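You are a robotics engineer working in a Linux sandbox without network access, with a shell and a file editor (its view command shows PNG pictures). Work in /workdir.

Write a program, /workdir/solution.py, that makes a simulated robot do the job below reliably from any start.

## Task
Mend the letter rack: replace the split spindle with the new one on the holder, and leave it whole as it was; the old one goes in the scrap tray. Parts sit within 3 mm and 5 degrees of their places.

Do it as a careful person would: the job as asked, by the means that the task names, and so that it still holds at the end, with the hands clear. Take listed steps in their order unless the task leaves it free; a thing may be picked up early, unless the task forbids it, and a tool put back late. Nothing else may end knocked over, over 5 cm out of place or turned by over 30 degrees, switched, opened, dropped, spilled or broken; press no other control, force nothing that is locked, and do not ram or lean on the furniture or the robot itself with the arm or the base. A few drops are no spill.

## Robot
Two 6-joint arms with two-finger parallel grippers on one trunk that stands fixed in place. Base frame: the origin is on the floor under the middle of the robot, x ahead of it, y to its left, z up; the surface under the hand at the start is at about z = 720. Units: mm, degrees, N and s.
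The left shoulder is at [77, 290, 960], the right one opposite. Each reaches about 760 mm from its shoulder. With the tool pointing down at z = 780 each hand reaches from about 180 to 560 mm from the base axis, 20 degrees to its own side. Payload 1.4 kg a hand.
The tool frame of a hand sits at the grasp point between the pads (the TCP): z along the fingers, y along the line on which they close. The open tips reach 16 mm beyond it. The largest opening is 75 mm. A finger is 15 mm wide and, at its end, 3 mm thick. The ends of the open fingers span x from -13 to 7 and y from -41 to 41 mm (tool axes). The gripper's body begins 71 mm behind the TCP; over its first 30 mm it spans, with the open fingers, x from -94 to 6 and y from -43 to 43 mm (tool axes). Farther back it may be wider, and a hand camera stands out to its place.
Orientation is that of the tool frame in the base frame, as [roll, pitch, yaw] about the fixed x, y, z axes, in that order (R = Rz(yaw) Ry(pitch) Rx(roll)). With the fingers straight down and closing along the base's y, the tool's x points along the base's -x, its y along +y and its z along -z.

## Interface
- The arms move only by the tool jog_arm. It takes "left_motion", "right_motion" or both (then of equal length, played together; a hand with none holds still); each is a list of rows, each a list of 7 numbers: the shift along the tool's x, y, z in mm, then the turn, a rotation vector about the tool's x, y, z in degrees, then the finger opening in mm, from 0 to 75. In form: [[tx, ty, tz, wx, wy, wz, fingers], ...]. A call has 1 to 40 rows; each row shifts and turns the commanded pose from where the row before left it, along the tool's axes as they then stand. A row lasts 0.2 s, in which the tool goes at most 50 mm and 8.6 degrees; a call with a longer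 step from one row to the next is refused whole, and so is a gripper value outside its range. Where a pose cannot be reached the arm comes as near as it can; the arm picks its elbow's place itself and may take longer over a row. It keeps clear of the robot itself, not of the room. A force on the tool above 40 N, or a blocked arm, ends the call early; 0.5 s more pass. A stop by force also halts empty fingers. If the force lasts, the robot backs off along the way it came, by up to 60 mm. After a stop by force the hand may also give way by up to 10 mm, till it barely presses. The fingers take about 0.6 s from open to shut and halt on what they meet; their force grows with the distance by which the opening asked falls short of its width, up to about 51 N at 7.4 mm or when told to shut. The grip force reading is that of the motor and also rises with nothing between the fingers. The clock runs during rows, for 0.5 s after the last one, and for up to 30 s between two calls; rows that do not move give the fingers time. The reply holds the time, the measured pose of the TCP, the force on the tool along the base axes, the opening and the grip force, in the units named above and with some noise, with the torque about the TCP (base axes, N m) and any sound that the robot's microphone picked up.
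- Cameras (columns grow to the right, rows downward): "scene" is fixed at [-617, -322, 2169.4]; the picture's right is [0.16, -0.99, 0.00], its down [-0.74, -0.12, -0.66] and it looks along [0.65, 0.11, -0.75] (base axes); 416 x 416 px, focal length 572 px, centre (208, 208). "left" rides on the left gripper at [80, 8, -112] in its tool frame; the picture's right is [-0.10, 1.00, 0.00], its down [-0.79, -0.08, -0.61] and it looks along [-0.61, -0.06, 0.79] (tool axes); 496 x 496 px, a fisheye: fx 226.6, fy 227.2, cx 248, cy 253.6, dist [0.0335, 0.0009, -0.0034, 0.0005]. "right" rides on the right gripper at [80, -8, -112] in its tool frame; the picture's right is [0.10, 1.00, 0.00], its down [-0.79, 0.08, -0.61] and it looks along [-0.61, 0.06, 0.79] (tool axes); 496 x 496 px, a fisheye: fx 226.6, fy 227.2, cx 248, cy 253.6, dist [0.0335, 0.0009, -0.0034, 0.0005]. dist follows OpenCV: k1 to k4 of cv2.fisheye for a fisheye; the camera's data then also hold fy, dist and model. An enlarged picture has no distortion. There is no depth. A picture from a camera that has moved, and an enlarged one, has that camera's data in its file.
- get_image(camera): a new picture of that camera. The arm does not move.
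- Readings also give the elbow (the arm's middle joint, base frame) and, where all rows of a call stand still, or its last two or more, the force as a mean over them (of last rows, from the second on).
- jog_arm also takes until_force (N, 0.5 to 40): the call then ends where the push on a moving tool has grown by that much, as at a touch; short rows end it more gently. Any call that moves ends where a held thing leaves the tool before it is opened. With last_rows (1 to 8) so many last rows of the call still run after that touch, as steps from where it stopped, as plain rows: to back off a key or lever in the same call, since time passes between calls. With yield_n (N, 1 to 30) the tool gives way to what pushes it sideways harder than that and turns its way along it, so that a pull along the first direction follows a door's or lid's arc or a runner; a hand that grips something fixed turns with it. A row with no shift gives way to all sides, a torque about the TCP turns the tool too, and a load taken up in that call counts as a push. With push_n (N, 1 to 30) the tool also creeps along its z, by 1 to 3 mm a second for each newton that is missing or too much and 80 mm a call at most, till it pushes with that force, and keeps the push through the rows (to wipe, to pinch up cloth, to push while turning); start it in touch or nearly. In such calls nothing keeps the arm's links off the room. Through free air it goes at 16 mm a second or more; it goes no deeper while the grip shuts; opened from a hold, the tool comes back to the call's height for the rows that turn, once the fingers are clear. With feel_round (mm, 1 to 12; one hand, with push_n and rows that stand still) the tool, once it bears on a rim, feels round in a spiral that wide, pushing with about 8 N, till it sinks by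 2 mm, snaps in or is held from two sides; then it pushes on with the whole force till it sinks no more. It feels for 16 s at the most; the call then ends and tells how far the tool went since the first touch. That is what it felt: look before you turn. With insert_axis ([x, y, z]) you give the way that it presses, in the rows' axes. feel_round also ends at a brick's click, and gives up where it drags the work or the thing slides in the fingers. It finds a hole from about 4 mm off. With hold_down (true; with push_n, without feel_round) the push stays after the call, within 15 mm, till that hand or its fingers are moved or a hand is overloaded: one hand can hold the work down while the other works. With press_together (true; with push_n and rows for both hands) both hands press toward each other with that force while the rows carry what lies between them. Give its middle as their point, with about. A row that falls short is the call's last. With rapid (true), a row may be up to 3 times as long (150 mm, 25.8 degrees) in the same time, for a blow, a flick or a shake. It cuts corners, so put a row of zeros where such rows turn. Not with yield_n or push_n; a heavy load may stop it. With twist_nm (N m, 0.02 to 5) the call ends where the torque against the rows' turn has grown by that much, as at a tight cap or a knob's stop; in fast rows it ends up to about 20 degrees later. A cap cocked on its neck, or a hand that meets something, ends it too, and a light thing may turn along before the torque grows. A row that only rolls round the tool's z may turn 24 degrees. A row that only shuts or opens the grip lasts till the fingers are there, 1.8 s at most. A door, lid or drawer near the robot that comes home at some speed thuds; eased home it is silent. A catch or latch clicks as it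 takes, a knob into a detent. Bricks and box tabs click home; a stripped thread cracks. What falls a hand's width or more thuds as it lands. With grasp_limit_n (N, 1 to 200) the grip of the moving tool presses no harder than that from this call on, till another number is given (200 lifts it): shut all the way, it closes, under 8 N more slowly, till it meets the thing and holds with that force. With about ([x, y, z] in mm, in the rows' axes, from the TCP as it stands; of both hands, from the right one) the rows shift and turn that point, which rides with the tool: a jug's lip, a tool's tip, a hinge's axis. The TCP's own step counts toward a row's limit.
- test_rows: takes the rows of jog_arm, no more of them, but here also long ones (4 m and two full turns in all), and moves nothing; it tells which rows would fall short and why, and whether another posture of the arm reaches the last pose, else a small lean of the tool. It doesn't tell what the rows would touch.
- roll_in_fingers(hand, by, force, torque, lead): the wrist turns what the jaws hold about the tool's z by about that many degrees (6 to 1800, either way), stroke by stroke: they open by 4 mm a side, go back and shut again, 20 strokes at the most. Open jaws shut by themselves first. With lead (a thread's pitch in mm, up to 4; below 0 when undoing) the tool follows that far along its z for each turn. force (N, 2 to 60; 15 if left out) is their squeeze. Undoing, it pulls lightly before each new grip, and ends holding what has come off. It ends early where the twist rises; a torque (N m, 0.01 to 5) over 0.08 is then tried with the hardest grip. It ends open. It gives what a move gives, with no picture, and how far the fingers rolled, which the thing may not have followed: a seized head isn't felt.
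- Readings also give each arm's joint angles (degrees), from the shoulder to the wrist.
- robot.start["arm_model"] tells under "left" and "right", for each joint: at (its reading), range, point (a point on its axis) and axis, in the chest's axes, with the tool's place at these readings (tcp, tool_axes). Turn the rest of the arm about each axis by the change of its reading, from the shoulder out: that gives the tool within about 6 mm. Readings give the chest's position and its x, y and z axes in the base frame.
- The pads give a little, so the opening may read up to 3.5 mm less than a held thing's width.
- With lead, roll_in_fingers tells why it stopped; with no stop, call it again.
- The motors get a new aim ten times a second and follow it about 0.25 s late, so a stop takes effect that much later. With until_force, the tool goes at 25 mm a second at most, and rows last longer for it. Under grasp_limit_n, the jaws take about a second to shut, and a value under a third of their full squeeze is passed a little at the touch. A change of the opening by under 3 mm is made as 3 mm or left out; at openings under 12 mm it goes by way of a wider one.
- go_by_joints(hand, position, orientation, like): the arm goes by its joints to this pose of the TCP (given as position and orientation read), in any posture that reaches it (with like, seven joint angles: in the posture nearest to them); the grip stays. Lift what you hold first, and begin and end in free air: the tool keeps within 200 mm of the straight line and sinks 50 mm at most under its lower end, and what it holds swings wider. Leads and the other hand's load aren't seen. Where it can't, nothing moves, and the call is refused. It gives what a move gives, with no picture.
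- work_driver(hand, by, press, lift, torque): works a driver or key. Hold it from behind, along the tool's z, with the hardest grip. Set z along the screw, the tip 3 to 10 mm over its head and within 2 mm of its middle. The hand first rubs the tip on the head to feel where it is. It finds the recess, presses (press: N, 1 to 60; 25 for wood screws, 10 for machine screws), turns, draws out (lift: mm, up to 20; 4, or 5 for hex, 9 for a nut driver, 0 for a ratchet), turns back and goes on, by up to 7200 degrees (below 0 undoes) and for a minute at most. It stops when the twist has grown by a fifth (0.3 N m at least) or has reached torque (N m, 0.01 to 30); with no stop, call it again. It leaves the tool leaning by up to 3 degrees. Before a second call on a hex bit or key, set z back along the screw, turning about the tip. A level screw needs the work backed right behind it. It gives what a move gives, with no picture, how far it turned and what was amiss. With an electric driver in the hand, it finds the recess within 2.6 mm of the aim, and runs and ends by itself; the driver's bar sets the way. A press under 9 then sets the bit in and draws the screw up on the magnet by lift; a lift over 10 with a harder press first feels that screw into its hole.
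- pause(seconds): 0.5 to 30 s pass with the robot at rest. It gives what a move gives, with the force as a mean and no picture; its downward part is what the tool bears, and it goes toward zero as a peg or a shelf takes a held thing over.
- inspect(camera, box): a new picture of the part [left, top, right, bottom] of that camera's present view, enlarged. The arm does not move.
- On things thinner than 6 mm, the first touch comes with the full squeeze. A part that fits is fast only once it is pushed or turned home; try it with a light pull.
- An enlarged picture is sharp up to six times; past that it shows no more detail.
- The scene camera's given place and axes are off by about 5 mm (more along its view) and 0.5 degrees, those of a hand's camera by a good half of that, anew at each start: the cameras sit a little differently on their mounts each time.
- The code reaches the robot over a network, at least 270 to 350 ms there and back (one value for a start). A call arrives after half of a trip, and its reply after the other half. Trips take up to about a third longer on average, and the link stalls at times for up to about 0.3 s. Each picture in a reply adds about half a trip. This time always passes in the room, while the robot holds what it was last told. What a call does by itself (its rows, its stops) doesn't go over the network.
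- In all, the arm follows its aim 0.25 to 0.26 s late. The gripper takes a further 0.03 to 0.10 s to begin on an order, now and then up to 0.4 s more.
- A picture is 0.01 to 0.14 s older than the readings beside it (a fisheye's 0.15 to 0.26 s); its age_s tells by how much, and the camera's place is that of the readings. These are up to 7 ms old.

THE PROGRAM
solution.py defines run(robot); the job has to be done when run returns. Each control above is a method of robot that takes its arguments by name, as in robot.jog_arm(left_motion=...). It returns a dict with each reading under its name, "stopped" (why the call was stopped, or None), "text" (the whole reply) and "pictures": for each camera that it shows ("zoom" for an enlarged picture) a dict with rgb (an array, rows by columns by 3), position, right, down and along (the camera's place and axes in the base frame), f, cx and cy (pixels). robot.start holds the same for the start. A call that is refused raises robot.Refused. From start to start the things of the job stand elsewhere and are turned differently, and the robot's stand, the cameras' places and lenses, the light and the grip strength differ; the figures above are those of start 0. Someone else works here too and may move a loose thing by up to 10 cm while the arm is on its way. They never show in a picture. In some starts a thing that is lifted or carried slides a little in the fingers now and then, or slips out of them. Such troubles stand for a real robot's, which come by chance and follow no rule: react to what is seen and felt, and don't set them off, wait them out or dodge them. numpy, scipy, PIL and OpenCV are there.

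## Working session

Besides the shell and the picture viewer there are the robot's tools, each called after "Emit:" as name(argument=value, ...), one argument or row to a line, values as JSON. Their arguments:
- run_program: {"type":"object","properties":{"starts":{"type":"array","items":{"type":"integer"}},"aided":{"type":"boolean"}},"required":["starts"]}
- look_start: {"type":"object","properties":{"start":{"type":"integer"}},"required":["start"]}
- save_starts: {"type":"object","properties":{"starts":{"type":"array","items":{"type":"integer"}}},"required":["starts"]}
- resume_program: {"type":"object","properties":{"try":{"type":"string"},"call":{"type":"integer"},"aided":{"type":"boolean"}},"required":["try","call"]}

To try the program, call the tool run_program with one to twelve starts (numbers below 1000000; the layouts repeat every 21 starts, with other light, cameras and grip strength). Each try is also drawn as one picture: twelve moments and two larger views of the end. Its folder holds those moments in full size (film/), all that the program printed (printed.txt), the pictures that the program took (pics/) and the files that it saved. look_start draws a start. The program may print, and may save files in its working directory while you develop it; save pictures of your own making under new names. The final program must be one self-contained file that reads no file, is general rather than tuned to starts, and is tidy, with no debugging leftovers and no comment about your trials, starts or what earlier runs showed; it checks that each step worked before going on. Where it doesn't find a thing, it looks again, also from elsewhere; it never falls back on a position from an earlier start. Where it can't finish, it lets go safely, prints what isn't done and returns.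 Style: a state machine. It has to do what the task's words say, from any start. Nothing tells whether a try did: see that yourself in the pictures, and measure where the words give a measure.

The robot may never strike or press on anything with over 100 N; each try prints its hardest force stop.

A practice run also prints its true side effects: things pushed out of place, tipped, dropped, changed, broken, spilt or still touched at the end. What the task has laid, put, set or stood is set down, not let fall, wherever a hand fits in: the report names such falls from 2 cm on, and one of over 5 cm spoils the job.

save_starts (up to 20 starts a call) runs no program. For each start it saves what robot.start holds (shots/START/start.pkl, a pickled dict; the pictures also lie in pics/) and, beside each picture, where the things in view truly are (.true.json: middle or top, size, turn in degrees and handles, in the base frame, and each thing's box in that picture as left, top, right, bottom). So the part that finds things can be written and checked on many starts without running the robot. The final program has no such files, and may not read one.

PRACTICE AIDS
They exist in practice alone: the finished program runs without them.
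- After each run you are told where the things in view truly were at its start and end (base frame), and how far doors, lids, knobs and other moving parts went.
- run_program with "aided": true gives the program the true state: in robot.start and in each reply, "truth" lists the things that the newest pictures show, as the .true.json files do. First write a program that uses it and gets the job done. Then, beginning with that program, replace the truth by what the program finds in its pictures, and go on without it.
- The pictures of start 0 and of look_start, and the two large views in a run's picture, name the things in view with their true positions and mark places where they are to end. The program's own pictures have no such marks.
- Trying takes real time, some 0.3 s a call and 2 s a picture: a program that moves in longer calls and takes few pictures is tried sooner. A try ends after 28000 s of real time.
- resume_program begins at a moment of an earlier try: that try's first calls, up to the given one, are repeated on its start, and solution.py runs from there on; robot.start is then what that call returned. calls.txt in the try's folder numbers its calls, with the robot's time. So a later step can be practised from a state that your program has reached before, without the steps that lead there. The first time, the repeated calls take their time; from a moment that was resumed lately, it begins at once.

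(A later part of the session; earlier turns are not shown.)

```bash
cd /workdir; cat src/90_job.py
```

```text
# ----------------------------------------------------------------------------
# The job, as a state machine
# ----------------------------------------------------------------------------

State = enum.Enum("State", "SURVEY SEEK PULL_FINIAL LIFT_RAIL PARK SCRAP FIT_SPINDLE FIT_RAIL FIT_FINIAL CHECK CLEAR")

MOST_STEPS = 60
MOST_FAILURES = 6
REGRASP_AFTER = 2  # failures after which a held part is set down and taken anew
SNUG, SEATED = 2.5, 4.5  # how high a part may stand in its seat, before and after a light push
NUDGES = [(0, 0), (0, 0), (0, 1.5), (0, -1.5), (1.5, 0), (-1.5, 0)]

# Points from above which to look: round the rack, in its frame, and all over the table.
ROUND_ABOUT = [(0, -130, 0), (0, 30, 0), (-160, -40, 0), (160, -40, 0), (0, 170, 0)]
ALL_OVER = flat_poses(grid((300, 550), (-300, 0, 300)), [0], TABLE_Z)[:, :3, 3]


class Job:
    def __init__(self, robot):
        self.world = World(robot)
        self.planner = Planner(self.world)
        self.motion = Motion(self.world, self.planner)
        self.fast = set(self.world.finials)
        self.checked, self.failures = False, 0

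    def run(self):
        for _ in range(MOST_STEPS):
            state, part = self.due()
            if state is State.CLEAR or self.failures > MOST_FAILURES:
                break
            print(state.name, part.name if part else "")
            trouble = self.attempt(getattr(self, state.name.lower()), part)
            if trouble:
                self.failures += (not isinstance(trouble, Moved)) + 2 * (state in (State.SURVEY, State.SEEK))
                self.attempt(self.back_off)
            elif state not in (State.SURVEY, State.SEEK, State.PARK):
                self.failures = 0
            self.planner.doubt = 0.5 * self.failures
        self.clear()

    def attempt(self, step, *arguments):
        """Runs a step. Returns what went wrong, if anything did."""
        try:
            step(*arguments)
        except (Trouble, self.world.robot.Refused) as trouble:
            print("  trouble:", trouble)
            return trouble
        return None

    def undone(self):
        """The states that the parts' places still call for, in their order, each with its part."""
        world, rack = self.world, self.world.rack
        out = [spindle for spindle in (world.new, *world.sound) if spindle.parent is not rack]
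        on = [finial for finial in world.finials if finial.parent is rack]
        steps = [(State.PULL_FINIAL, finial) for finial in on if out]
        if out and world.rail.parent is rack:
            steps += [(State.LIFT_RAIL, world.rail)]
        if world.split.parent is not world.tray:
            steps += [(State.SCRAP, world.split)]
        steps += [(State.FIT_SPINDLE, spindle) for spindle in out]
        if out or world.rail.parent is not rack:
            steps += [(State.FIT_RAIL, world.rail)]
        steps += [(State.FIT_FINIAL, finial) for finial in sorted(world.finials, key=lambda finial: not finial.hand)
                  if out or finial not in self.fast.intersection(on)]
        return steps + [(State.CHECK, None)] * (not self.checked)

    def due(self):
        """The next state, and the part that it deals with."""
        world = self.world
        steps = [(state, part) for state, part in self.undone() if part is None or part in world.things]
        state, part = steps[0] if steps else (State.CLEAR, None)
        if world.lost:
            state, part = State.SEEK, world.lost[0]
        if not world.mapped:
            state, part = State.SURVEY, None
        for hand in world.hands:
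            if hand.held and (hand.held is not part or self.failures == REGRASP_AFTER):
                return State.PARK, hand.held
        return state, part

    # The states

    def survey(self, _):
        """Looks from one place after another till the things are found. The job can go on without a leaflet."""
        world = self.world
        first = not any(hand.calibrated for hand in world.hands)
        for count, lookout in enumerate(LOOKOUTS):
            for hand in world.hands:
                self.motion.travel(hand, hand.lookout(*lookout))
                self.motion.fingers(hand, 0)
            world.survey()
            if count >= first and world.mapped:
                return
        world.things = [thing for thing in world.things if thing.known or thing is not world.leaflet]
        if not world.mapped:
            raise Trouble("not found: " + ", ".join(thing.name for thing in world.unmapped))

    def seek(self, part):
        """Looks for a lost part where it was last, round the rack and all over; makes sure from right above."""
        world = self.world
        for hand, point in self.vantages([part.middle, *apply(world.rack.world, ROUND_ABOUT), *ALL_OVER]):
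            world.look(hand, [])
            if world.recover(hand, part, around(point, 300)) and not part.parent:
                for hand, point in self.vantages([part.middle]):
                    part.lose()
                    world.look(hand, [])
                    world.recover(hand, part, around(point))
            if part.known:
                return
        if part is world.split:
            world.things.remove(part)
        raise Trouble(f"the {part.name} is not to be found")

    def pull_finial(self, finial):
        """One hand holds the rack down while the other pulls ever harder, till the finial comes off."""
        world, motion = self.world, self.motion
        plan = self.planner.pull(finial)
        if plan is None:
            raise Trouble("the hands cannot both reach the rack")
        hand, grasp, place, hold = plan
        helper = world.other(hand)
        motion.go_home(hand)
        self.approach(helper, world.rack, hold, 0, 12)
        if abs(motion.lower(helper, helper, world.rack.world @ hold)) > 7:
            raise Trouble("the fingertips missed the rail")
        holding = Push(helper, fingertip(helper.world), -1)
        self.approach(hand, finial, grasp, finial.opening(grasp), 22)
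        self.fast.discard(finial)
        self.grip(hand, finial, grasp)
        seat, pulling, heard = finial.world, Push(hand, PADS, 1), len(world.sounds)
        for force in np.arange(5, min(pulling.most + 2, holding.most / leverage(place) + 4), 2):
            motion.press({holding: leverage(place) * force + 2, pulling: force})
            if world.sounds[heard:] or finial.point[2] > seat[2, 3] + 10:
                break
        motion.ease(hand)
        if not world.sounds[heard:] and finial.point[2] < seat[2, 3] + 7:
            raise Trouble("the finial does not come off")
        self.draw_out(hand, seat, finial.depth + 8)
        motion.ease(helper)
        motion.straight(helper, raised(helper.world, 12))
        self.confirm(hand, [], apply(finial.world, finial.cloud))

    def lift_rail(self, rail):
        self.fetch(rail, self.planner.parking)

    def park(self, part):
        planned = self.planner.stopover(part.hand)
        if planned is None:
            raise Trouble(f"there is no place to set the {part.name} down")
        if self.deliver(part, None, planned)[0] > 15:
            raise Trouble(f"the {part.name} does not reach the table")
        self.release(part, None)

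    def scrap(self, split):
        world = self.world
        hand = self.fetch(split, self.planner.destination)
        if self.bring(split)[0] > 8:
            raise Trouble("the split spindle does not reach the tray's floor")
        self.let_go(hand).lose()
        self.motion.straight(hand, hover(hand.world))
        self.confirm(hand, [world.tray])
        world.recover(hand, split, around(world.tray.point))
        if split.parent is not world.tray:
            raise Trouble("the split spindle is not to be seen in the tray")

    def fit_spindle(self, spindle):
        self.insert(spindle)
        self.release(spindle, self.world.rack)

    def fit_rail(self, rail):
        self.insert(rail)
        self.release(rail, self.world.rack)

    def fit_finial(self, finial):
        """Sets a finial on its post, and presses ever harder till it clicks."""
        heard = len(self.world.sounds)
        hand = self.insert(finial)
        pressing = Push(hand, PADS, -1)
        for force in np.arange(7, pressing.most + 2.5, 2.5):
            self.motion.press({pressing: force})
            if any("snap" in sound or "click" in sound for sound in self.world.sounds[heard:]):
                self.fast.add(finial)
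                break
        self.release(finial, self.world.rack)
        if finial not in self.fast:
            raise Trouble("the finial does not click on")

    def check(self, _):
        """Finds the split spindle anew, and looks at the rack from one place after another till each of its
        parts has been seen in its seat."""
        world, rack = self.world, self.world.rack
        if world.split in world.things:
            world.split.lose()
            self.seek(world.split)
        unseen = world.group(rack)[1:]
        for hand, _ in self.vantages(apply(rack.world, ROUND_ABOUT)):
            fit = world.look(hand, [rack], apply(rack.world, rack.cloud))
            unseen = [part for part in unseen if fit.share(part) < SEEN]
            if not unseen:
                self.checked = True
                return
        for part in unseen:
            part.lose()
        raise Trouble("not seen in its seat: " + ", ".join(part.name for part in unseen))

    def clear(self):
        """Sets down what the hands still hold, takes them away and tells how the job stands."""
        for hand in self.world.hands:
            if hand.held:
                self.attempt(self.park, hand.held)
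            if hand.held:
                self.attempt(self.abandon, hand)
        for hand in self.world.hands:
            self.attempt(self.motion.go_home, hand)
        left = [state.name + (f" ({part.name})" if part else "") for state, part in self.undone()]
        print("Not done: " + ", ".join(left) if left else "The letter rack is mended.")

    # Their steps

    def back_off(self):
        """Stops pushing, and lets go of what has not come out of its seat."""
        for hand in sorted(self.world.hands, key=lambda hand: not hand.held):
            self.motion.ease(hand)
            if hand.held and hand.held.origin:
                (host, seat), hand.held.origin = hand.held.origin, None
                if hand.held.point[2] < seat[2, 3] + (host.point[2] if host else 0) + 10:
                    self.let_go(hand).sit(host, seat)

    def abandon(self, hand):
        """Lowers the held part where it is till it rests on something, and leaves it there."""
        self.motion.lower(hand, hand, raised(hand.world, TABLE_Z - hand.point[2]))
        self.let_go(hand)

    def vantages(self, points):
        """Brings a camera over one point after another, and yields the hand that carries it with the point."""
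        for point in points:
            hand, lookout = self.planner.overlook(point) or (None, None)
            if hand:
                self.motion.go_home(self.world.other(hand))
                self.motion.travel(hand, lookout)
                self.motion.fingers(hand, 0)
                yield hand, point

    def confirm(self, hand, things, points=None):
        """Looks, and makes sure that the things are where they are taken to be."""
        fit = self.world.look(hand, things, points)
        for thing in things:
            if max(fit.share(thing), fit.share(*self.world.group(thing.root))) < DOUBTFUL:
                thing.root.known = thing is hand.held
                raise Trouble(f"the {thing.name} is not to be seen where it was")
            if thing is not thing.root and fit.support(thing)[1] > 30 and fit.share(thing) < 0.1:
                thing.lose()
                raise Trouble(f"the {thing.name} is not to be seen in its seat")

    def approach(self, hand, thing, local, opening, height):
        """Brings an empty hand to some height above a pose on a thing, looking on the way."""
        planned = thing.world @ local
        self.motion.travel(hand, hover(planned))
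        self.motion.fingers(hand, opening)
        self.confirm(hand, [thing])
        if effort(planned, thing.world @ local) > 0.7:
            raise Moved(f"the {thing.root.name} has moved")
        self.motion.straight(hand, raised(thing.world @ local, height))
        self.confirm(hand, [thing], apply(thing.world @ local, [PADS]))
        if effort(planned, thing.world @ local) > 0.7:
            raise Moved(f"the {thing.root.name} has moved")
        self.motion.settle(hand, hand, thing.world @ local, level=False)

    def grip(self, hand, part, grasp):
        self.motion.straight(hand, raised(part.world @ grasp, 2))
        self.motion.settle(hand, hand, part.world @ grasp)
        opening = hand.opening
        self.motion.fingers(hand, 0)
        if not max(LEAST_GAP, part.width(grasp) - 11) < hand.gap < part.width(grasp) + 2.5:
            self.motion.fingers(hand, opening)
            part.lose()
            raise Trouble(f"the fingers missed the {part.name}")
        part.origin = part.parent, part.local
        hand.hold(part)

    def draw_out(self, hand, start, height):
        self.motion.lift(hand, start, height)
        hand.held.origin = None

    def fetch(self, part, places_for):
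        """Takes a part, unless a hand holds it already, so that it can be brought to one of its places."""
        if part.hand:
            return part.hand
        plan = self.planner.transfer(part, places_for(part))
        if plan is None:
            raise Trouble(f"no hand can take the {part.name}")
        hand, grasp = plan
        self.motion.go_home(self.world.other(hand))
        self.approach(hand, part, grasp, part.opening(grasp), 22)
        host, start = part.parent, part.world
        self.grip(hand, part, grasp)
        self.draw_out(hand, start, part.depth + 6 if host else 6)
        self.confirm(hand, [host] if host else [], apply(part.world, part.cloud))
        return hand

    def bring(self, part):
        """Delivers the held part to its destination, or parks it to be taken in another way."""
        places = self.planner.destination(part)
        planned = self.planner.set_down(part.hand, places)
        if planned is None:
            self.park(part)
            raise Trouble(f"the {part.name} cannot be brought to its place as it is held")
        return self.deliver(part, places.host, planned)

    def deliver(self, part, host, planned):
        """Brings the held part down on a place in a host or on the table. Returns its height, and the place."""
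        hand, motion = part.hand, self.motion
        goal = planned @ hand.grasp
        place = Frame(planned)
        place.ride_on(host)
        things = [part, host] if host else []
        motion.travel(hand, hover(goal, hand.load))
        self.confirm(hand, things)
        if effort(goal, place.world @ hand.grasp) > 0.7:
            raise Moved(f"the {part.name} or its place has moved")
        motion.straight(hand, raised(place.world, part.depth + 12) @ hand.grasp)
        self.confirm(hand, things, apply(part.world, part.cloud))
        motion.settle(hand, part, place.world, level=False)
        return motion.lower(hand, part, place.world), place

    def insert(self, part):
        """Brings a part into its seat. If it catches, lifts it, looks again and tries a little to the side."""
        world, motion = self.world, self.motion
        hand = self.fetch(part, self.planner.destination)
        height, place = self.bring(part)
        for nudge in NUDGES:
            if height > SNUG:
                motion.press({Push(hand, PADS, -1): 4})
                motion.ease(hand)
                height = motion.lower(hand, part, place.world)
            if abs(height) <= SEATED:
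                return hand
            motion.lift(hand, place.world, max(height, 0) + 5)
            self.confirm(hand, [part, world.rack], apply(part.world, part.cloud))
            goal = shifted(place.world, world.rack.world[:3, :2] @ nudge)
            motion.settle(hand, part, goal, level=False)
            height = motion.lower(hand, part, goal)
        raise Trouble(f"the {part.name} stops {height:.0f} mm from its seat")

    def let_go(self, hand):
        self.motion.ease(hand)
        opening, part = hand.held.opening(hand.grasp), hand.let_go()
        self.motion.fingers(hand, opening)
        return part

    def release(self, part, host):
        """Lets go of a part that rests in its seat or on the table, and sees that it stays there."""
        hand, part.spread, part.fallen = part.hand, FLAT, False
        self.let_go(hand).sit(host, self.world.seats[part] if host else part.settled(part.world))
        if not host:
            self.motion.straight(hand, hand.world @ pose([0, 0, -15]))
        self.motion.straight(hand, raised(hand.world, 35 if host else 25))
        self.confirm(hand, [part], apply(part.world, part.cloud))


def run(robot):
    Job(robot).run()
```

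```bash
cd /workdir; cat src/65_world.py
```

```text
# ----------------------------------------------------------------------------
# What the robot knows of the table and the things on it
# ----------------------------------------------------------------------------

TABLE_AREA = ((120, 1000), (-650, 650))
DOUBTFUL, SEEN, SURE = 0.3, 0.5, 0.65


class Table:
    """The places at which pictures have shown the bare table top."""

    CELL = 10

    def __init__(self):
        xs, ys = (np.arange(a, b, self.CELL) for a, b in TABLE_AREA)
        self.cells = flat_poses(grid(xs, ys), [0], TABLE_Z)[:, :3, 3]
        self.bare = np.zeros((len(xs), len(ys)), np.uint8)

    def add(self, view):
        pixels = view.pixels(self.cells)
        seen = view.inside(pixels) & (norm(self.cells - view.camera.point) < 700)
        columns, rows = pixels[seen].round().astype(int).T
        self.bare.reshape(-1)[seen] |= view.shares[rows, columns, TABLE] > 0.7

    def room(self, points):
        """How far the bare top reaches round each point."""
        bare = cv2.medianBlur(self.bare, 3)
        room = cv2.distanceTransform(np.pad(bare[1:-1, 1:-1], 1), cv2.DIST_L2, 5) * self.CELL
        index = ((points[..., :2] - self.cells[0, :2]) / self.CELL).round().astype(int)
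        index = np.clip(index, 0, np.array(room.shape) - 1)
        return room[index[..., 0], index[..., 1]]

    def bears(self, point):
        """Whether a point lies well within the outline of the largest bare patch."""
        _, labels, sizes, _ = cv2.connectedComponentsWithStats(cv2.medianBlur(self.bare, 3))
        sides = ConvexHull(self.cells[labels.ravel() == 1 + sizes[1:, cv2.CC_STAT_AREA].argmax(), :2]).equations
        return (sides @ [*point[:2], 1]).max() < -15


def around(point, reach=150):
    return [(value - reach, value + reach) for value in point[:2]]


class World:
    def __init__(self, robot):
        self.robot = robot
        self.hands = [Hand(robot.start, name) for name in SIDES]
        self.table, self.trunk = Table(), make_trunk()
        self.rack, self.holder, self.tray, self.leaflet = make_rack(), make_holder(), make_tray(), make_leaflet()
        self.rail, self.finials = make_rail(), [make_finial(), make_finial()]
        self.split, self.new = make_spindle("split spindle", WORN), make_spindle("new spindle", PALE)
        self.sound = [make_spindle("spindle", PALE), make_spindle("spindle", PALE)]
        self.new.sit(self.holder, pose([0, 0, HOLDER_FOOT]))
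        self.seats = {self.rail: pose([0, 0, RAIL_FOOT])}
        for finial, x in zip(self.finials, (-POST_X, POST_X)):
            self.seats[finial] = pose([x, 0, FINIAL_FOOT])
        for spindle, x in zip([self.split, *self.sound], (0, -PITCH, PITCH)):
            self.seats[spindle] = pose([x, 0, SPINDLE_FOOT])
        for part, seat in self.seats.items():
            part.sit(self.rack, seat)
        self.things = [self.rack, self.holder, self.tray, self.leaflet, self.new, *self.seats]
        self.seats[self.new] = self.seats[self.split]
        self.greyness = {x: 0.0 for x in (0, -PITCH, PITCH)}
        self.sounds = []

    @property
    def mapped(self):
        return not self.unmapped and all(hand.calibrated for hand in self.hands)

    @property
    def unmapped(self):
        """The things, parts aside, whose places are not known."""
        return [thing for thing in self.things if not thing.known and not isinstance(thing, Part)]

    @property
    def lost(self):
        return [thing for thing in self.things if not thing.known and isinstance(thing, Part)]

    def other(self, hand):
        return self.hands[1 - self.hands.index(hand)]

    def group(self, thing):
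        """A thing and what sits in it."""
        return [thing] + [other for other in self.things if other.parent is thing]

    def known(self, without=()):
        return [thing for thing in self.things if thing.root.known and thing not in without]

    def obstacles(self, without=None):
        return [self.trunk] + self.known([without])

    def covers(self, bodies):
        """What may hide the bodies from a camera."""
        return [body for hand in self.hands for body in hand.bodies] + self.known(bodies)

    def take(self, reply):
        """Takes over the readings and sounds of a reply."""
        for hand in self.hands:
            if hand.name + "_position" in reply:
                hand.take(reply)
        self.sounds += re.findall(r"heard: (.*)", reply["text"])
        return reply

    def picture(self, hand):
        return View(self.take(self.robot.get_image(camera=hand.name))["pictures"][hand.name], hand.camera)

    def close_up(self, hand, points):
        """An enlarged picture of some points and 25 mm round them."""
        pixels = hand.lens.pixels(points)
        low, high = pixels.min(0), pixels.max(0)
        margin = 25 * hand.lens.focal[0] / norm(points - hand.camera.point).min()
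        half = int(np.clip((high - low).max() / 2 + margin, 42, 130))
        middle = np.clip((low + high) / 2, half, hand.lens.size - half).astype(int)
        reply = self.robot.inspect(camera=hand.name, box=np.r_[middle - half, middle + half].tolist())
        return View(self.take(reply)["pictures"]["zoom"], hand.camera)

    def _merit(self, fit, bodies):
        """The confirmed share of some bodies' outlines. The rail's holes add to it: they tell which way up it is."""
        if self.rail is not bodies[0] or not fit.edges:
            return fit.share(*bodies)
        view = fit.edges[0].view
        face = 12 * (apply(inverse(self.rail.world), view.camera.point)[2] > 6)
        points = [[(x + step, 0, face) for x in PITCH * np.arange(-2, 3)] for step in (-8, 0, 8)]
        before, holes, after = view.sample(view.pixels(apply(self.rail.world, points)))[..., 0] + 5
        return fit.share(self.rail) + max(0, 0.8 - np.median(holes / np.minimum(before, after)))

    def _try_poses(self, view, frame, bodies, poses, spread, least=0):
        """(merit, fit, pose) for those poses of a frame near which a picture confirms bodies, the best first."""
        before, found = frame.local, []
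        for frame.local in poses:
            fit = Fit({frame: spread}).follow([view], bodies, self.covers(bodies), np.clip(bodies[0].size / 15, 4, 12))
            (confirmed, shown), merit = fit.support(*bodies), self._merit(fit, bodies)
            if confirmed >= least and merit > DOUBTFUL:
                found.append(((merit - 0.4) * shown, merit, fit, frame.local))
        frame.local = before
        return [item[1:] for item in sorted(found, key=lambda item: -item[0])]

    def _floor(self, point):
        """The thing whose floor lies under a point, and that floor's height; or None and 0."""
        for host in (self.tray, self.rack, self.holder):
            low, high = host.solids[0].cloud.min(0), host.solids[0].cloud.max(0)
            if host.known and (np.abs(apply(inverse(host.world), point) - (low + high) / 2) < (high - low) / 2)[:2].all():
                return host, high[2]
        return None, 0.0

    def _on_floor(self, view, part, T):
        """A part's pose, moved along the line of sight onto the floor that it shows against."""
        middle, height = apply(T, part.centre), apply(T, part.cloud)[:, 2].min() - TABLE_Z
        sight = (view.camera.point - middle) / (view.camera.point - middle)[2]
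        return shifted(T, sight * (self._floor(middle + (10 - height) * sight)[1] - height))

    def _free_seats(self, part):
        """(host, seat) for the seats that a part belongs in and no other part has taken."""
        seats = [(self.rack, self.seats[part])] + [(self.holder, pose([0, 0, HOLDER_FOOT]))] * (part is self.new)
        return [(host, seat) for host, seat in seats
                if host.known and not any(np.allclose(other.local, seat) for other in self.group(host)[1:])]

    def locate(self, hand, view, thing, area, spread=(10, 10, 0, 0, 0, 8), guesses=()):
        """Searches a picture for a loose thing. If a close-up confirms it, moves it there."""
        group = self.group(thing)
        search = Search(view, group, self.covers(group))
        poses = [T for rest, period in thing.rests for T in search.find(rest, period, area)]
        if isinstance(thing, Part):
            poses = [self._on_floor(view, thing, T) for T in poses if self.table.bears(apply(T, thing.centre))]
        poses = [T for _, _, T in self._try_poses(view, thing, group, [*poses, *guesses], spread)]
        while poses:
            near = [norm(apply(T, thing.centre) - apply(poses[0], thing.centre)) < thing.size for T in poses]
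            close = self.close_up(hand, apply(poses[0], thing.cloud))
            for merit, fit, T in self._try_poses(close, thing, group, itertools.compress(poses, near), spread, 20)[:1]:
                if merit > SEEN:
                    thing.local = T
                    return fit
            poses = [T for T, tried in zip(poses, near) if not tried]
        return None

    def _guesses(self, part):
        """Poses in which a lost part would not stand out from the table: in or on a seat, or in the letter slot."""
        seats = [shifted(host.world @ seat, height * UP)
                 for host, seat in self._free_seats(part) for height in (0, part.depth)]
        spots = self.rack.world @ flat_poses(grid((-75, -60, -45, -30, -15, 15, 30, 45, 60, 75), (19, 27, 36, 45)), [0], BASE_TOP)
        return seats + [spot @ rest for spot in spots for rest, _ in part.rests if part is self.rail]

    def recover(self, hand, part, area):
        """Searches a new picture for a lost part: resting on a floor, in a seat, or else askew."""
        part.ride_on(None)
        view, found = self.picture(hand), []
        for spread, favour in (((10, 10, 3, 0, 0, 8), 0.2), ((10, 10, 5, 6, 6, 8), 0.0)):
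            fit = self.locate(hand, view, part, area, spread, self._guesses(part))
            found += [(self._merit(fit, [part]) + favour, favour > 0, part.local)] if fit else []
            if found and found[0][0] > SURE + favour:
                break
        part.known = part.fallen = bool(found)
        if found:
            _, level, part.local = max(found, key=lambda item: item[0])
            resting, part.spread = self._on_floor(view, part, part.local), ASKEW
            if level and abs(resting[2, 3] - part.point[2]) < 7:
                part.local, part.spread = resting, FLAT
            for host, seat in self._free_seats(part):
                if lean(part.world) < 6 and norm(part.point - apply(host.world, seat[:3, 3])) < 6:
                    part.sit(host, seat)
            if part is self.split and self._floor(part.middle)[0] is self.tray:
                part.ride_on(self.tray)
        return part.known

    def _find_in_fingers(self, hand, view, so_far):
        """Tries which way a held part has slid or swung between the pads."""
        slides = [pose([x, 0, z]) for x, z in grid((-6, 0, 6), (-6, 0, 6))]
        swings = [turned([0, angle, 0]) for angle in (-60, -45, -30, -20, -10, 10, 20, 30, 45, 60)]
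        poses = [pose(PADS) @ change @ pose(-np.array(PADS)) @ hand.grip.local for change in slides + swings]
        for merit, _, T in self._try_poses(view, hand.grip, [hand.held], poses, (4, 1, 4, 2, 8, 2), 30)[:1]:
            if merit > max(SEEN, so_far + 0.2):
                hand.grip.local = T

    def survey(self):
        """Calibrates the hands on the rack, maps the table and searches it for what is not yet known."""
        views = {hand: self.picture(hand) for hand in self.hands}
        rack, place = self.rack, self.rack.local
        fits = {hand: self.locate(hand, view, rack, TABLE_AREA, (15, 15, 15, 4, 4, 8))
                for hand, view in views.items()}
        seeing = [hand for hand in self.hands if fits[hand]]
        if not seeing:
            return
        if rack.known and norm(rack.point - place[:3, 3]) < 20:
            rack.local, spread = place, (3, 3, 0, 0, 0, 2)
        else:
            rack.sit(None, flat_poses([rack.point[:2]], [heading(rack.world[:3, 0])], TABLE_Z)[0])
            spread = (50, 50, 0, 0, 0, 20)
        fit = Fit({rack: spread, **{hand: hand.spread for hand in seeing}})
        fit.match([edges for hand in seeing for edges in fits[hand].edges])
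        for hand in seeing:
            hand.calibrated = True
            self.table.add(views[hand])
            for thing in self.unmapped:
                thing.known = bool(self.locate(hand, views[hand], thing, TABLE_AREA))

    def _align(self, hand, views, reach):
        free = {thing: thing.spread for thing in self.known([self.leaflet]) if thing.parent is None}
        free[hand] = hand.spread
        if hand.held:
            free[hand.grip] = (2, 1, 2, 2, 5, 2)
        bodies = self.known([self.leaflet])
        fit = Fit(free).follow(views[:1], bodies, self.covers(bodies), reach)
        return fit.follow(views, bodies, self.covers(bodies), 2.5) if views[1:] else fit

    def _doubtful(self, fit, wanted):
        """The loose things that a fit should have confirmed and has not."""
        loose = [thing for thing in self.known([self.leaflet]) if thing.parent is None]
        limits = {thing: (5, SEEN) if thing in wanted else (25, DOUBTFUL / 2) for thing in loose}
        return [thing for thing, (shown, share) in limits.items()
                if fit.support(*self.group(thing))[1] > shown and fit.share(*self.group(thing)) < share]

    def look(self, hand, wanted, points=None):
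        """Corrects the hand and the things in its view, and searches for those that have moved."""
        views = [self.picture(hand)] + ([] if points is None else [self.close_up(hand, points)])
        wanted = [thing.root for thing in wanted]
        fit = self._align(hand, views, 8)
        for reach in (4, 16):
            if set(self._doubtful(fit, wanted)) & set(wanted):
                confirmed = fit.support(*self.things)[0]
                fit.undo()
                other = self._align(hand, views, reach)
                fit = other if other.support(*self.things)[0] > confirmed else fit
                fit.redo()
        doubtful = self._doubtful(fit, wanted)
        held = fit.share(hand.held) if hand.held else 1.0
        if doubtful or held < SURE:
            moved = [thing for root in doubtful for thing in self.group(root)]
            if fit.share(*self.known([hand.held, *moved])) < SEEN:
                fit.undo()
            if held < SURE:
                self._find_in_fingers(hand, views[-1], held)
            fits = [self.locate(hand, views[0], thing, around(thing.point)) for thing in doubtful]
            close_ups = [found.edges[0].view for found in fits if found]
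            fit = self._align(hand, views + close_ups, 3 if close_ups else 8)
        self.table.add(views[0])
        if self.split.parent is self.rack and fit.share(self.rack) > SEEN:
            self._tell_spindles(views[0])
        return fit

    def _tell_spindles(self, view):
        """Takes the spindle that has looked the most weathered so far for the split one."""
        spindles = [self.split, *self.sound]
        for spindle in spindles:
            pixels = view.pixels(apply(spindle.world, np.outer(np.arange(14, 82, 3), UP)))
            shown = view.inside(pixels) & (view.cast([spindle, *self.covers([spindle])], pixels)[1] == 0)
            shares = colour_shares(view.sample(pixels[None]))[0, shown]
            self.greyness[spindle.local[0, 3]] += (shares[:, WORN] - 1.5 * shares[:, PALE]).sum()
        for spindle, x in zip(spindles, sorted(self.greyness, key=self.greyness.get, reverse=True)):
            self.seats[spindle] = pose([x, 0, SPINDLE_FOOT])
            spindle.sit(self.rack, self.seats[spindle])
        self.seats[self.new] = self.seats[self.split]
```

```bash
cd /workdir; cat src/70_plan.py src/80_motion.py
```

```text
# ----------------------------------------------------------------------------
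# Planning: which hand goes where, how it is turned, and by which way
# ----------------------------------------------------------------------------

HOVER_Z = TABLE_Z + 135
AMPLE = 20.0
FLOOR = TABLE_Z - 3  # the fingertips may brush the table
HANDY_X, HANDY_REACH = 230.0, 520.0  # a part is easy to take beyond this x, and up to so far from a shoulder
HOLDS = (55.5, 47, 27, 18.5, -10)  # places on the rail, between its holes, at which to press it down


class Trouble(Exception):
    """A step cannot be done as planned."""


class Moved(Trouble):
    """A thing is no longer where the plan needs it."""


class Places:
    """Poses at which a part may be set down in a host or on the table, every way round, with their costs."""

    def __init__(self, part, host, poses, costs):
        self.host = host
        self.poses = (poses[:, None] @ part.symmetries).reshape(-1, 4, 4)
        self.costs = np.repeat(costs, len(part.symmetries)).astype(float)


def clearance(spheres, obstacles):
    """For each set of spheres, its least distance from the table and the obstacles, up to AMPLE."""
    centres, radii = spheres
    gaps = np.minimum(centres[..., 2] - FLOOR, AMPLE + radii)
    for thing in obstacles:
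        reach = thing.size / 2 + thing.margin + AMPLE
        near = norm(centres - thing.middle) < reach + radii
        if near.any():
            gaps[near] = np.minimum(gaps[near], thing.distance(centres[near]) - thing.margin)
    return (gaps - radii).min(-1)


def separation(spheres, others):
    """For each set of spheres, its least distance from one other set."""
    centres, radii = spheres
    gaps = (cdist(centres.reshape(-1, 3), others[0]) - others[1]).min(1)
    return (gaps.reshape(centres.shape[:-1]) - radii).min(-1)


def raised(poses, heights):
    poses = poses.copy()
    poses[..., 2, 3] += heights
    return poses


def hover(poses, load=NO_LOAD, least=35.0):
    """The poses lifted till the fingertips and a load pass over everything."""
    lowest = apply(poses, np.r_[load, [(0, 0, 20)]])[..., 2].min(-1)
    return raised(poses, np.maximum(HOVER_Z - lowest, least))


def scarce(amount, least, enough):
    """A cost that is nothing for enough, 2 for the least that will do, and infinite below that."""
    return np.where(amount < least, np.inf, 2 * (np.maximum(enough - amount, 0) / (enough - least)) ** 2)


def fingertip(poses):
    """The point of the shut fingertips, in the tool frame, that touches a level face."""
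    down = np.clip(-5 * poses[..., 2, :3], -1, 1)
    return down * [5.6, 2.8, 0] + [0.8, 0, 16]


def leverage(hold_x):
    """How many times harder than the pull a hand must press on the rail, hold_x towards that post."""
    return (POST_X + RACK_END) / (hold_x + RACK_END)


class Planner:
    def __init__(self, world):
        self.world = world
        self.hands = world.hands
        self.rng = np.random.default_rng(0)
        self.doubt = 0.0

    def firmness(self, force):
        """The cost of having only so much force for a finial's catch. It grows with each failure."""
        return (3 + 18 * self.doubt) * scarce(force, 10, 28)

    def rank(self, hand, poses, costs, part=None, grasp=None, count=1, other_at=None):
        """Costs and indices of the best few poses that the hand can come down to from above, to take or leave
        a part, with its fingertips in its camera's sight. The other hand is at home, or at other_at."""
        load, opening = (part.seen_from(grasp), part.opening(grasp)) if part else (NO_LOAD, 0)
        tool = tool_spheres(opening, hand.arm.side)
        costs = costs + self.doubt * self.rng.random(len(poses))
        costs += scarce(poses[:, 2, :3] @ hand.camera.local[:3, 3], -120, 40)
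        costs[(poses[:, 2] @ np.c_[tool[:, :3], np.ones(len(tool))].T - tool[:, 3]).min(1) < FLOOR] = np.inf
        order = np.flatnonzero(np.isfinite(costs))
        costs[order] += scarce(hand.room(poses[order]), 5, 15) + scarce(hand.room(hover(poses[order], load)), 3, 8)
        order = np.argsort(costs)[:min(np.isfinite(costs).sum(), 3000)]
        obstacles, other, found = self.world.obstacles(part), self.world.other(hand), []
        beside = other.spheres(other.home if other_at is None else other_at, other.gap)
        sight = np.linspace(hand.camera.local[:3, 3], PADS, 20)[:-2]
        for begin in range(0, len(order), 50):
            batch = order[begin:begin + 50]
            if len(found) == count and costs[batch[0]] > found[-1][0]:
                break
            stages = np.array([poses[batch], raised(poses[batch], 15), hover(poses[batch], load)])
            spheres = hand.spheres(stages, opening)
            gaps = clearance(spheres, obstacles)
            total = costs[batch] + scarce(gaps[0], 1, 4) / 4 + scarce(gaps[1:].min(0), 1, 6) / 2
            total += scarce(separation((spheres[0][::2], spheres[1]), beside).min(0), 8, 30)
            total += 3 * (clearance((apply(poses[batch], sight), np.zeros(len(sight))), obstacles) < 0)
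            found = sorted(found + [item for item in zip(total, batch) if np.isfinite(item[0])])[:count]
        return found

    def place(self, hand, part, grasp, places, other_at=None):
        """The cost and the pose of the best of a part's places; or None."""
        poses = places.poses @ grasp
        costs = places.costs + scarce(-np.abs(poses[:, 2, 1]), -0.85, -0.5)
        if places.host and part in self.world.finials:
            costs += self.firmness(np.maximum(hand.arm.strength(poses, -1), 10))
        found = self.rank(hand, poses, costs, part, grasp, other_at=other_at)
        return (found[0][0], places.poses[found[0][1]]) if found else None

    def set_down(self, hand, places):
        """The best of some places for the held part, as the hands stand now; or None."""
        placing = self.place(hand, hand.held, hand.grasp, places, self.world.other(hand).world)
        return placing and placing[1]

    def parking(self, part, lays=None):
        """Places for a part on the bare table, away from its edges and other things, best before the rack and
        so far within reach that it still is if someone moves it."""
        spots = flat_poses(grid(range(200, 700, 25), range(-500, 501, 25)), [0], TABLE_Z)
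        poses, costs = part.laid(spots, lays or part.lays)
        points = apply(poses, part.spheres[:, :3])
        apart = np.min([thing.distance(points).min(-1) - thing.margin for thing in self.world.known([part])], 0)
        costs += scarce(self.world.table.room(points).min(-1), 25, 70) + scarce(apart, 30, 80)
        middles = points.mean(1)[:, :2]
        reach = cdist(middles, [hand.arm.base[:2] for hand in self.hands]).min(1)
        costs += 2 * scarce(np.minimum(middles[:, 0] - HANDY_X, HANDY_REACH - reach), -60, 100)
        away = middles - part.middle[:2]
        costs += norm(away) / 300 + 0.5 * (1 + unit(away) @ self.world.rack.world[:2, 1])
        best = np.argsort(costs)[:min(np.isfinite(costs).sum(), 100000 // len(part.symmetries))]
        places = Places(part, None, poses[best], costs[best])
        places.costs += turn_between(places.poses, part.world) / 120
        return places

    def destination(self, part):
        """The places at which a part is to end: the split spindle in the tray, with at least one end on its
        floor; any other part in its seat, the way round that it was if it can."""
        tray, rack = self.world.tray, self.world.rack
        if part is self.world.split:
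            spots = tray.world @ flat_poses(grid((-22, 0, 22), (-8, 8)), (0, 15), TRAY_FLOOR)
            return Places(part, tray, *part.laid(spots, part.lays))
        places = Places(part, rack, (rack.world @ self.world.seats[part])[None], [0])
        places.costs += 3 * (part.symmetries[:, part.axis, part.axis] < 0)
        return places

    def stopover(self, hand):
        """Where to park the held part so that it can be taken on from there, or else anywhere, if need be
        slanting as it is; or None."""
        part = hand.held
        places, goal = self.parking(part), self.destination(part)
        ends = np.outer([-60, 60], np.eye(3)[part.axis]) + part.centre
        first = T = self.set_down(hand, places)
        if first is None:
            return self.set_down(hand, self.parking(part, every_way(0, part.world[:3, :3])))
        for _ in range(20):
            if T is None or self.carry(part, part.settled(T), goal):
                break
            places.costs[norm(apply(places.poses, ends) - apply(T, ends)).max(-1) < 70] = np.inf
            T = self.set_down(hand, places)
        return first if T is None else T

    def picks(self, part, T, count=1):
        """(cost, hand, grasp) for the ways to take a part that lies in a pose, the best first."""
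        options = []
        for hand, (cost, grasp) in itertools.product(self.hands, part.grasps):
            found = self.rank(hand, T @ part.symmetries @ grasp, cost, part, grasp, count)
            options += [(total, hand, part.symmetries[index] @ grasp) for total, index in found]
        return sorted(options, key=lambda option: option[0])

    def carry(self, part, T, places):
        """The best hand and grasp for bringing a part from a pose to one of some places; or None."""
        best, plan = np.inf, None
        for cost, hand, grasp in self.picks(part, T):
            if cost + places.costs.min(initial=np.inf) >= best:
                break
            placing = self.place(hand, part, grasp, places)
            if placing and cost + placing[0] < best:
                best, plan = cost + placing[0], (hand, grasp)
        return plan

    def transfer(self, part, places):
        """The hand and grasp for bringing a part to one of some places, or else to a stopover; or None."""
        return self.carry(part, part.world, places) or self.carry(part, part.world, self.parking(part))

    def _holds(self, hand, side):
        """Costs, places along the rail and poses for pressing the rack down with shut fingertips."""
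        rack = self.world.rack.world
        turns = np.array([pose(rotation=hand_rotation(azimuth, tilt, roll)) for azimuth in range(0, 360, 15)
                          for tilt in range(10, 75, 12) for roll in range(-90, 91, 45)])
        turns[:, :3, 3] = -(turns[:, :3, :3] @ fingertip(turns)[..., None])[..., 0]
        places = np.repeat(HOLDS, len(turns))
        poses = np.tile(turns, (len(HOLDS), 1, 1))
        poses[:, :3, 3] += apply(rack, np.outer(side * places, [1, 0, 0]) + RAIL_TOP * UP)
        angles = hand.arm.solve(poses)[0]
        lead = hand.arm.give(angles, [0, 0, 16], -14 * UP) * leverage(places)[:, None]
        costs = (norm(lead) / 20) ** 2 + (angles[:, 5] / 120) ** 2
        costs += self.firmness(hand.arm.strength(poses, -1) / leverage(places))
        found = self.rank(hand, raised(poses, 5), costs, count=1200)
        order = [index for _, index in found]
        return np.array([cost for cost, _ in found]), places[order], poses[order]

    def pull(self, finial):
        """The pulling hand with its pose on the finial, and the holding hand's place and pose on the rack."""
        side = np.sign(finial.local[0, 3])
        holds = {hand: self._holds(self.world.other(hand), side) for hand in self.hands}
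        spheres = {hand: self.world.other(hand).spheres(holds[hand][2], 0) for hand in self.hands}
        best, plan, parking = np.inf, None, self.parking(finial)
        for cost, hand, grasp in self.picks(finial, finial.world, count=4):
            T = finial.world @ grasp
            cost += self.firmness(hand.arm.strength(T, 1)) + 4 * hand.arm.give(hand.arm.solve(T)[0], PADS, UP)[3] ** 2
            costs, places, poses = holds[hand]
            worth = np.flatnonzero(cost + costs < best)
            if not len(worth):
                continue
            centres, radii = spheres[hand]
            gaps = [separation((centres[worth], radii), hand.spheres(stage, finial.opening(grasp)))
                    for stage in (T, raised(T, 20), hover(T))]
            total = cost + costs[worth] + scarce(np.min(gaps, axis=0), 3, 15)
            if total.min() < best and self.place(hand, finial, grasp, parking):
                index = worth[total.argmin()]
                best = total.min()
                plan = hand, grasp, places[index], inverse(self.world.rack.world) @ poses[index]
        return plan

    def overlook(self, point):
        """A hand, and a pose from which its camera looks down on a point; or None."""
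        stances = list(itertools.product(range(-120, 121, 30), (0, 15, 30), (40, 130, 220)))
        eyes = np.array([pose([*point[:2], TABLE_Z + 300]) @ turned([0, 0, azimuth])
                         @ pose([-back, 0, 0], hand_rotation(0, tilt)) for azimuth, tilt, back in stances])
        _, tilts, backs = np.transpose(stances)
        costs = backs / 50 + np.abs(np.degrees(np.arctan2(backs, 300)) - tilts - 10) / 15
        options = []
        for hand in self.hands:
            poses = eyes @ pose(-hand.camera.local[:3, 3])
            options += [(cost, hand, poses[index]) for cost, index in self.rank(hand, poses, costs)]
        return min(options, key=lambda option: option[0])[1:] if options else None

    def _sweep(self, hand, A, B):
        """Poses from A to B by evenly turning joints, without a dip."""
        poses = hand.arm.forward(np.linspace(*hand.arm.solve(np.array([A, B]))[0], 50))
        poses[:, 2, 3] = np.maximum(poses[:, 2, 3], np.linspace(A[2, 3], B[2, 3], 50))
        return poses

    def route(self, hand, goal):
        """Legs that lead a hand up, and over everything to a pose; or None."""
        other = self.world.other(hand)
        beside, obstacles = other.spheres(other.world, other.gap, True), self.world.obstacles(hand.held)
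        rise = line(hand.world, hover(hand.world, hand.load, 0.0), 50)
        rise = rise[:max(np.cumprod(hand.room(rise) > min(2, hand.room(hand.world) - 0.5)).sum(), 1)]
        top = rise[-1]
        apart = separation(hand.spheres(rise, hand.gap, True), beside)
        for wanted, vias, lift in itertools.product((12, 4, 4 - 4 * self.doubt), ([], [hand.home]), (0, 40, 90)):
            if apart.min() < min(wanted, apart[0] - 3):
                continue
            stops = [top, raised(top, lift), *vias, raised(goal, lift), goal]
            legs = [self._sweep(hand, A, B) for A, B in zip(stops, stops[1:])]
            path = np.concatenate(legs)
            spheres = hand.spheres(path, hand.gap, True)
            gaps = np.minimum(clearance(spheres, obstacles), separation(spheres, beside))
            room = hand.room(path)
            if gaps.min() >= min(wanted, gaps[0] - 2, gaps[-1] - 2) and room.min() >= min(1, room[0] - 1):
                return [rise] + legs
        return None


# ----------------------------------------------------------------------------
# Moving the soft arms
# ----------------------------------------------------------------------------

LASTING_LEAD = 55.0  # mm by which a command may lead its hand when a call ends


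def effort(A, B):
    """How many rows the steps from poses A to poses B take at full pace."""
    return np.maximum(norm(B[..., :3, 3] - A[..., :3, 3]) / 40, turn_between(A, B) / 7.5)


class Push:
    """A hand's push on what it touches now: at a point of the tool, upwards (way 1) or downwards (way -1)."""

    def __init__(self, hand, point, way):
        self.hand, self.force = hand, 0.0
        self.angles = hand.arm.solve(hand.read)[0]
        self.origin = hand.read @ inverse(hand.arm.forward(self.angles))
        self.lead = hand.arm.give(self.angles + hand.errors, point, way * UP)
        self.most = hand.arm.strength(hand.read, way)
        self.softness = norm((self.commands([1.0])[0] - hand.read)[:3, 3])

    def commands(self, forces):
        return self.origin @ self.hand.arm.forward(self.angles + np.outer(np.minimum(forces, self.most), self.lead))


class Motion:
    def __init__(self, world, planner):
        self.world, self.planner = world, planner

    def _jog(self, steps):
        """Leads each of some hands' commands through its poses, one to a row."""
        rows = {hand.name + "_motion": hand.rows(poses) for hand, poses in steps.items()}
        reply = self.world.take(self.world.robot.jog_arm(**rows))
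        halted = reply["stopped"] or ("out of reach" in reply["text"] and "a pose is out of reach")
        if halted:
            self.world.take(self.world.robot.pause(seconds=1))
        for hand in self.world.hands:
            if "now the measured one" in reply["text"] or (halted and hand in steps):
                hand.command = hand.read
            elif hand in steps:
                hand.command = steps[hand][-1]
        for hand in self.world.hands:
            if hand.held and hand.gap < LEAST_GAP:
                part = hand.let_go()
                part.lose()
                raise Trouble(f"the {part.name} slipped out")
        if halted:
            raise Trouble(halted)

    def play(self, hand, commands, still=0):
        """Leads a hand's command through some poses, and then rests for some rows."""
        steps = [hand.command]
        for command in commands:
            steps += list(line(steps[-1], command, 1 + int(effort(steps[-1], command))))
        steps = steps[1:] + steps[-1:] * still
        room = hand.arm.solve(np.array([hand.command, *steps]))[1]
        if room.min() < min(1.0, room[0] - 0.5):
            raise Trouble("a pose is out of reach")
        for begin in range(0, len(steps), 40):
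            self._jog({hand: steps[begin:begin + 40]})

    def fingers(self, hand, opening):
        if hand.opening != opening:
            hand.opening = opening
            self.play(hand, [], still=4)

    def glide(self, hand, path, pace=0.6):
        """Follows a path of closely spaced poses, setting off and arriving gently."""
        run = np.r_[0, np.cumsum(effort(path[:-1], path[1:]))]
        if run[-1] > 0.05:
            parts = np.linspace(0, 1, 3 + int(run[-1] / pace))[1:]
            spots = np.interp(parts ** 2 * (3 - 2 * parts) * run[-1], run, np.arange(len(path)))
            index = np.minimum(spots.astype(int), len(path) - 2)
            poses = [between(path[k], path[k + 1], spot - k) for k, spot in zip(index, spots)]
            self.play(hand, hand.commands(np.array(poses)))

    def straight(self, hand, goal):
        self.glide(hand, line(hand.world, goal, 50), pace=0.3)

    def travel(self, hand, goal):
        """Goes up and over to a pose. If the other hand bars the way, that one goes home first."""
        other = self.world.other(hand)
        legs = self.planner.route(hand, goal)
        if legs is None:
            self._follow(other, self.planner.route(other, other.home))
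            legs = self.planner.route(hand, goal)
        self._follow(hand, legs)

    def _follow(self, hand, legs):
        if legs is None:
            raise Trouble(f"there is no free way for the {hand.name} hand")
        for leg in legs:
            self.glide(hand, leg, pace=0.45 if hand.held else 0.6)
            if norm((hand.command - hand.read)[:3, 3]) > 12:
                hand.command = hand.read
        hand.command = between(hand.command, hand.read, 1 / 3)

    def go_home(self, hand):
        if effort(hand.world, hand.home) > 1:
            self.travel(hand, hand.home)

    def steer(self, hand, frame, goal, rise=None):
        """One step of a frame of the hand towards a pose; with rise, to above or below it."""
        shift = 0.7 * (goal[:3, 3] - frame.point)
        if rise is not None:
            shift[2] = rise
        turn = rotvec(goal @ inverse(frame.world))
        turn *= 0.6 * (norm(turn) > 0.5)
        self.play(hand, [pose(frame.point + shift) @ turned(turn) @ pose(-frame.point) @ hand.command])

    def settle(self, hand, frame, goal, level=True):
        """Brings a frame of the hand to a pose; with level false, only to above or below it."""
        for _ in range(8):
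            off = goal[:3, 3] - frame.point
            if norm(off * [1, 1, 0.6 * level]) < 0.7 and turn_between(goal, frame.world) < 0.9:
                break
            self.steer(hand, frame, goal, None if level else 0.0)

    def lower(self, hand, frame, goal):
        """Lowers a frame of the hand towards a pose till it meets something. Returns its height above it."""
        free_lag = hand.lag + 8
        while hand.lag < free_lag + 5 and frame.point[2] > goal[2, 3] - 8:
            before = frame.point[2]
            self.steer(hand, frame, goal if hand.lag < free_lag + 3 else frame.world, -2.5)
            if frame.point[2] < before - 1.5:
                free_lag = max(hand.lag, free_lag - 2)
        return frame.point[2] - goal[2, 3]

    def lift(self, hand, start, height):
        """Draws the held part straight up to some height above a pose."""
        while hand.held.point[2] < start[2, 3] + height:
            if hand.lag < -25:
                raise Trouble(f"the {hand.held.name} is stuck")
            self.steer(hand, hand.held, start, 3.5)

    def press(self, forces):
        """Raises some pushes together to their forces for a moment, then eases them to what can last."""
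        lead = max(push.softness * min(force, push.most) for push, force in forces.items())
        count, lasting = 3 + int(lead / 25), min(1.0, LASTING_LEAD / lead)
        steps = {}
        for push, force in forces.items():
            ramps = [np.linspace(push.force, force, count)[1:], [force] * 2]
            ramps += [np.linspace(force, lasting * force, count)[1:]] if lasting < 1 else []
            steps[push.hand], push.force = push.commands(np.concatenate(ramps)), lasting * force
        self._jog(steps)

    def ease(self, hand):
        """Stops pushing."""
        self.play(hand, line(hand.command, hand.read, 1 + int(5 * effort(hand.command, hand.read))), still=1)
```

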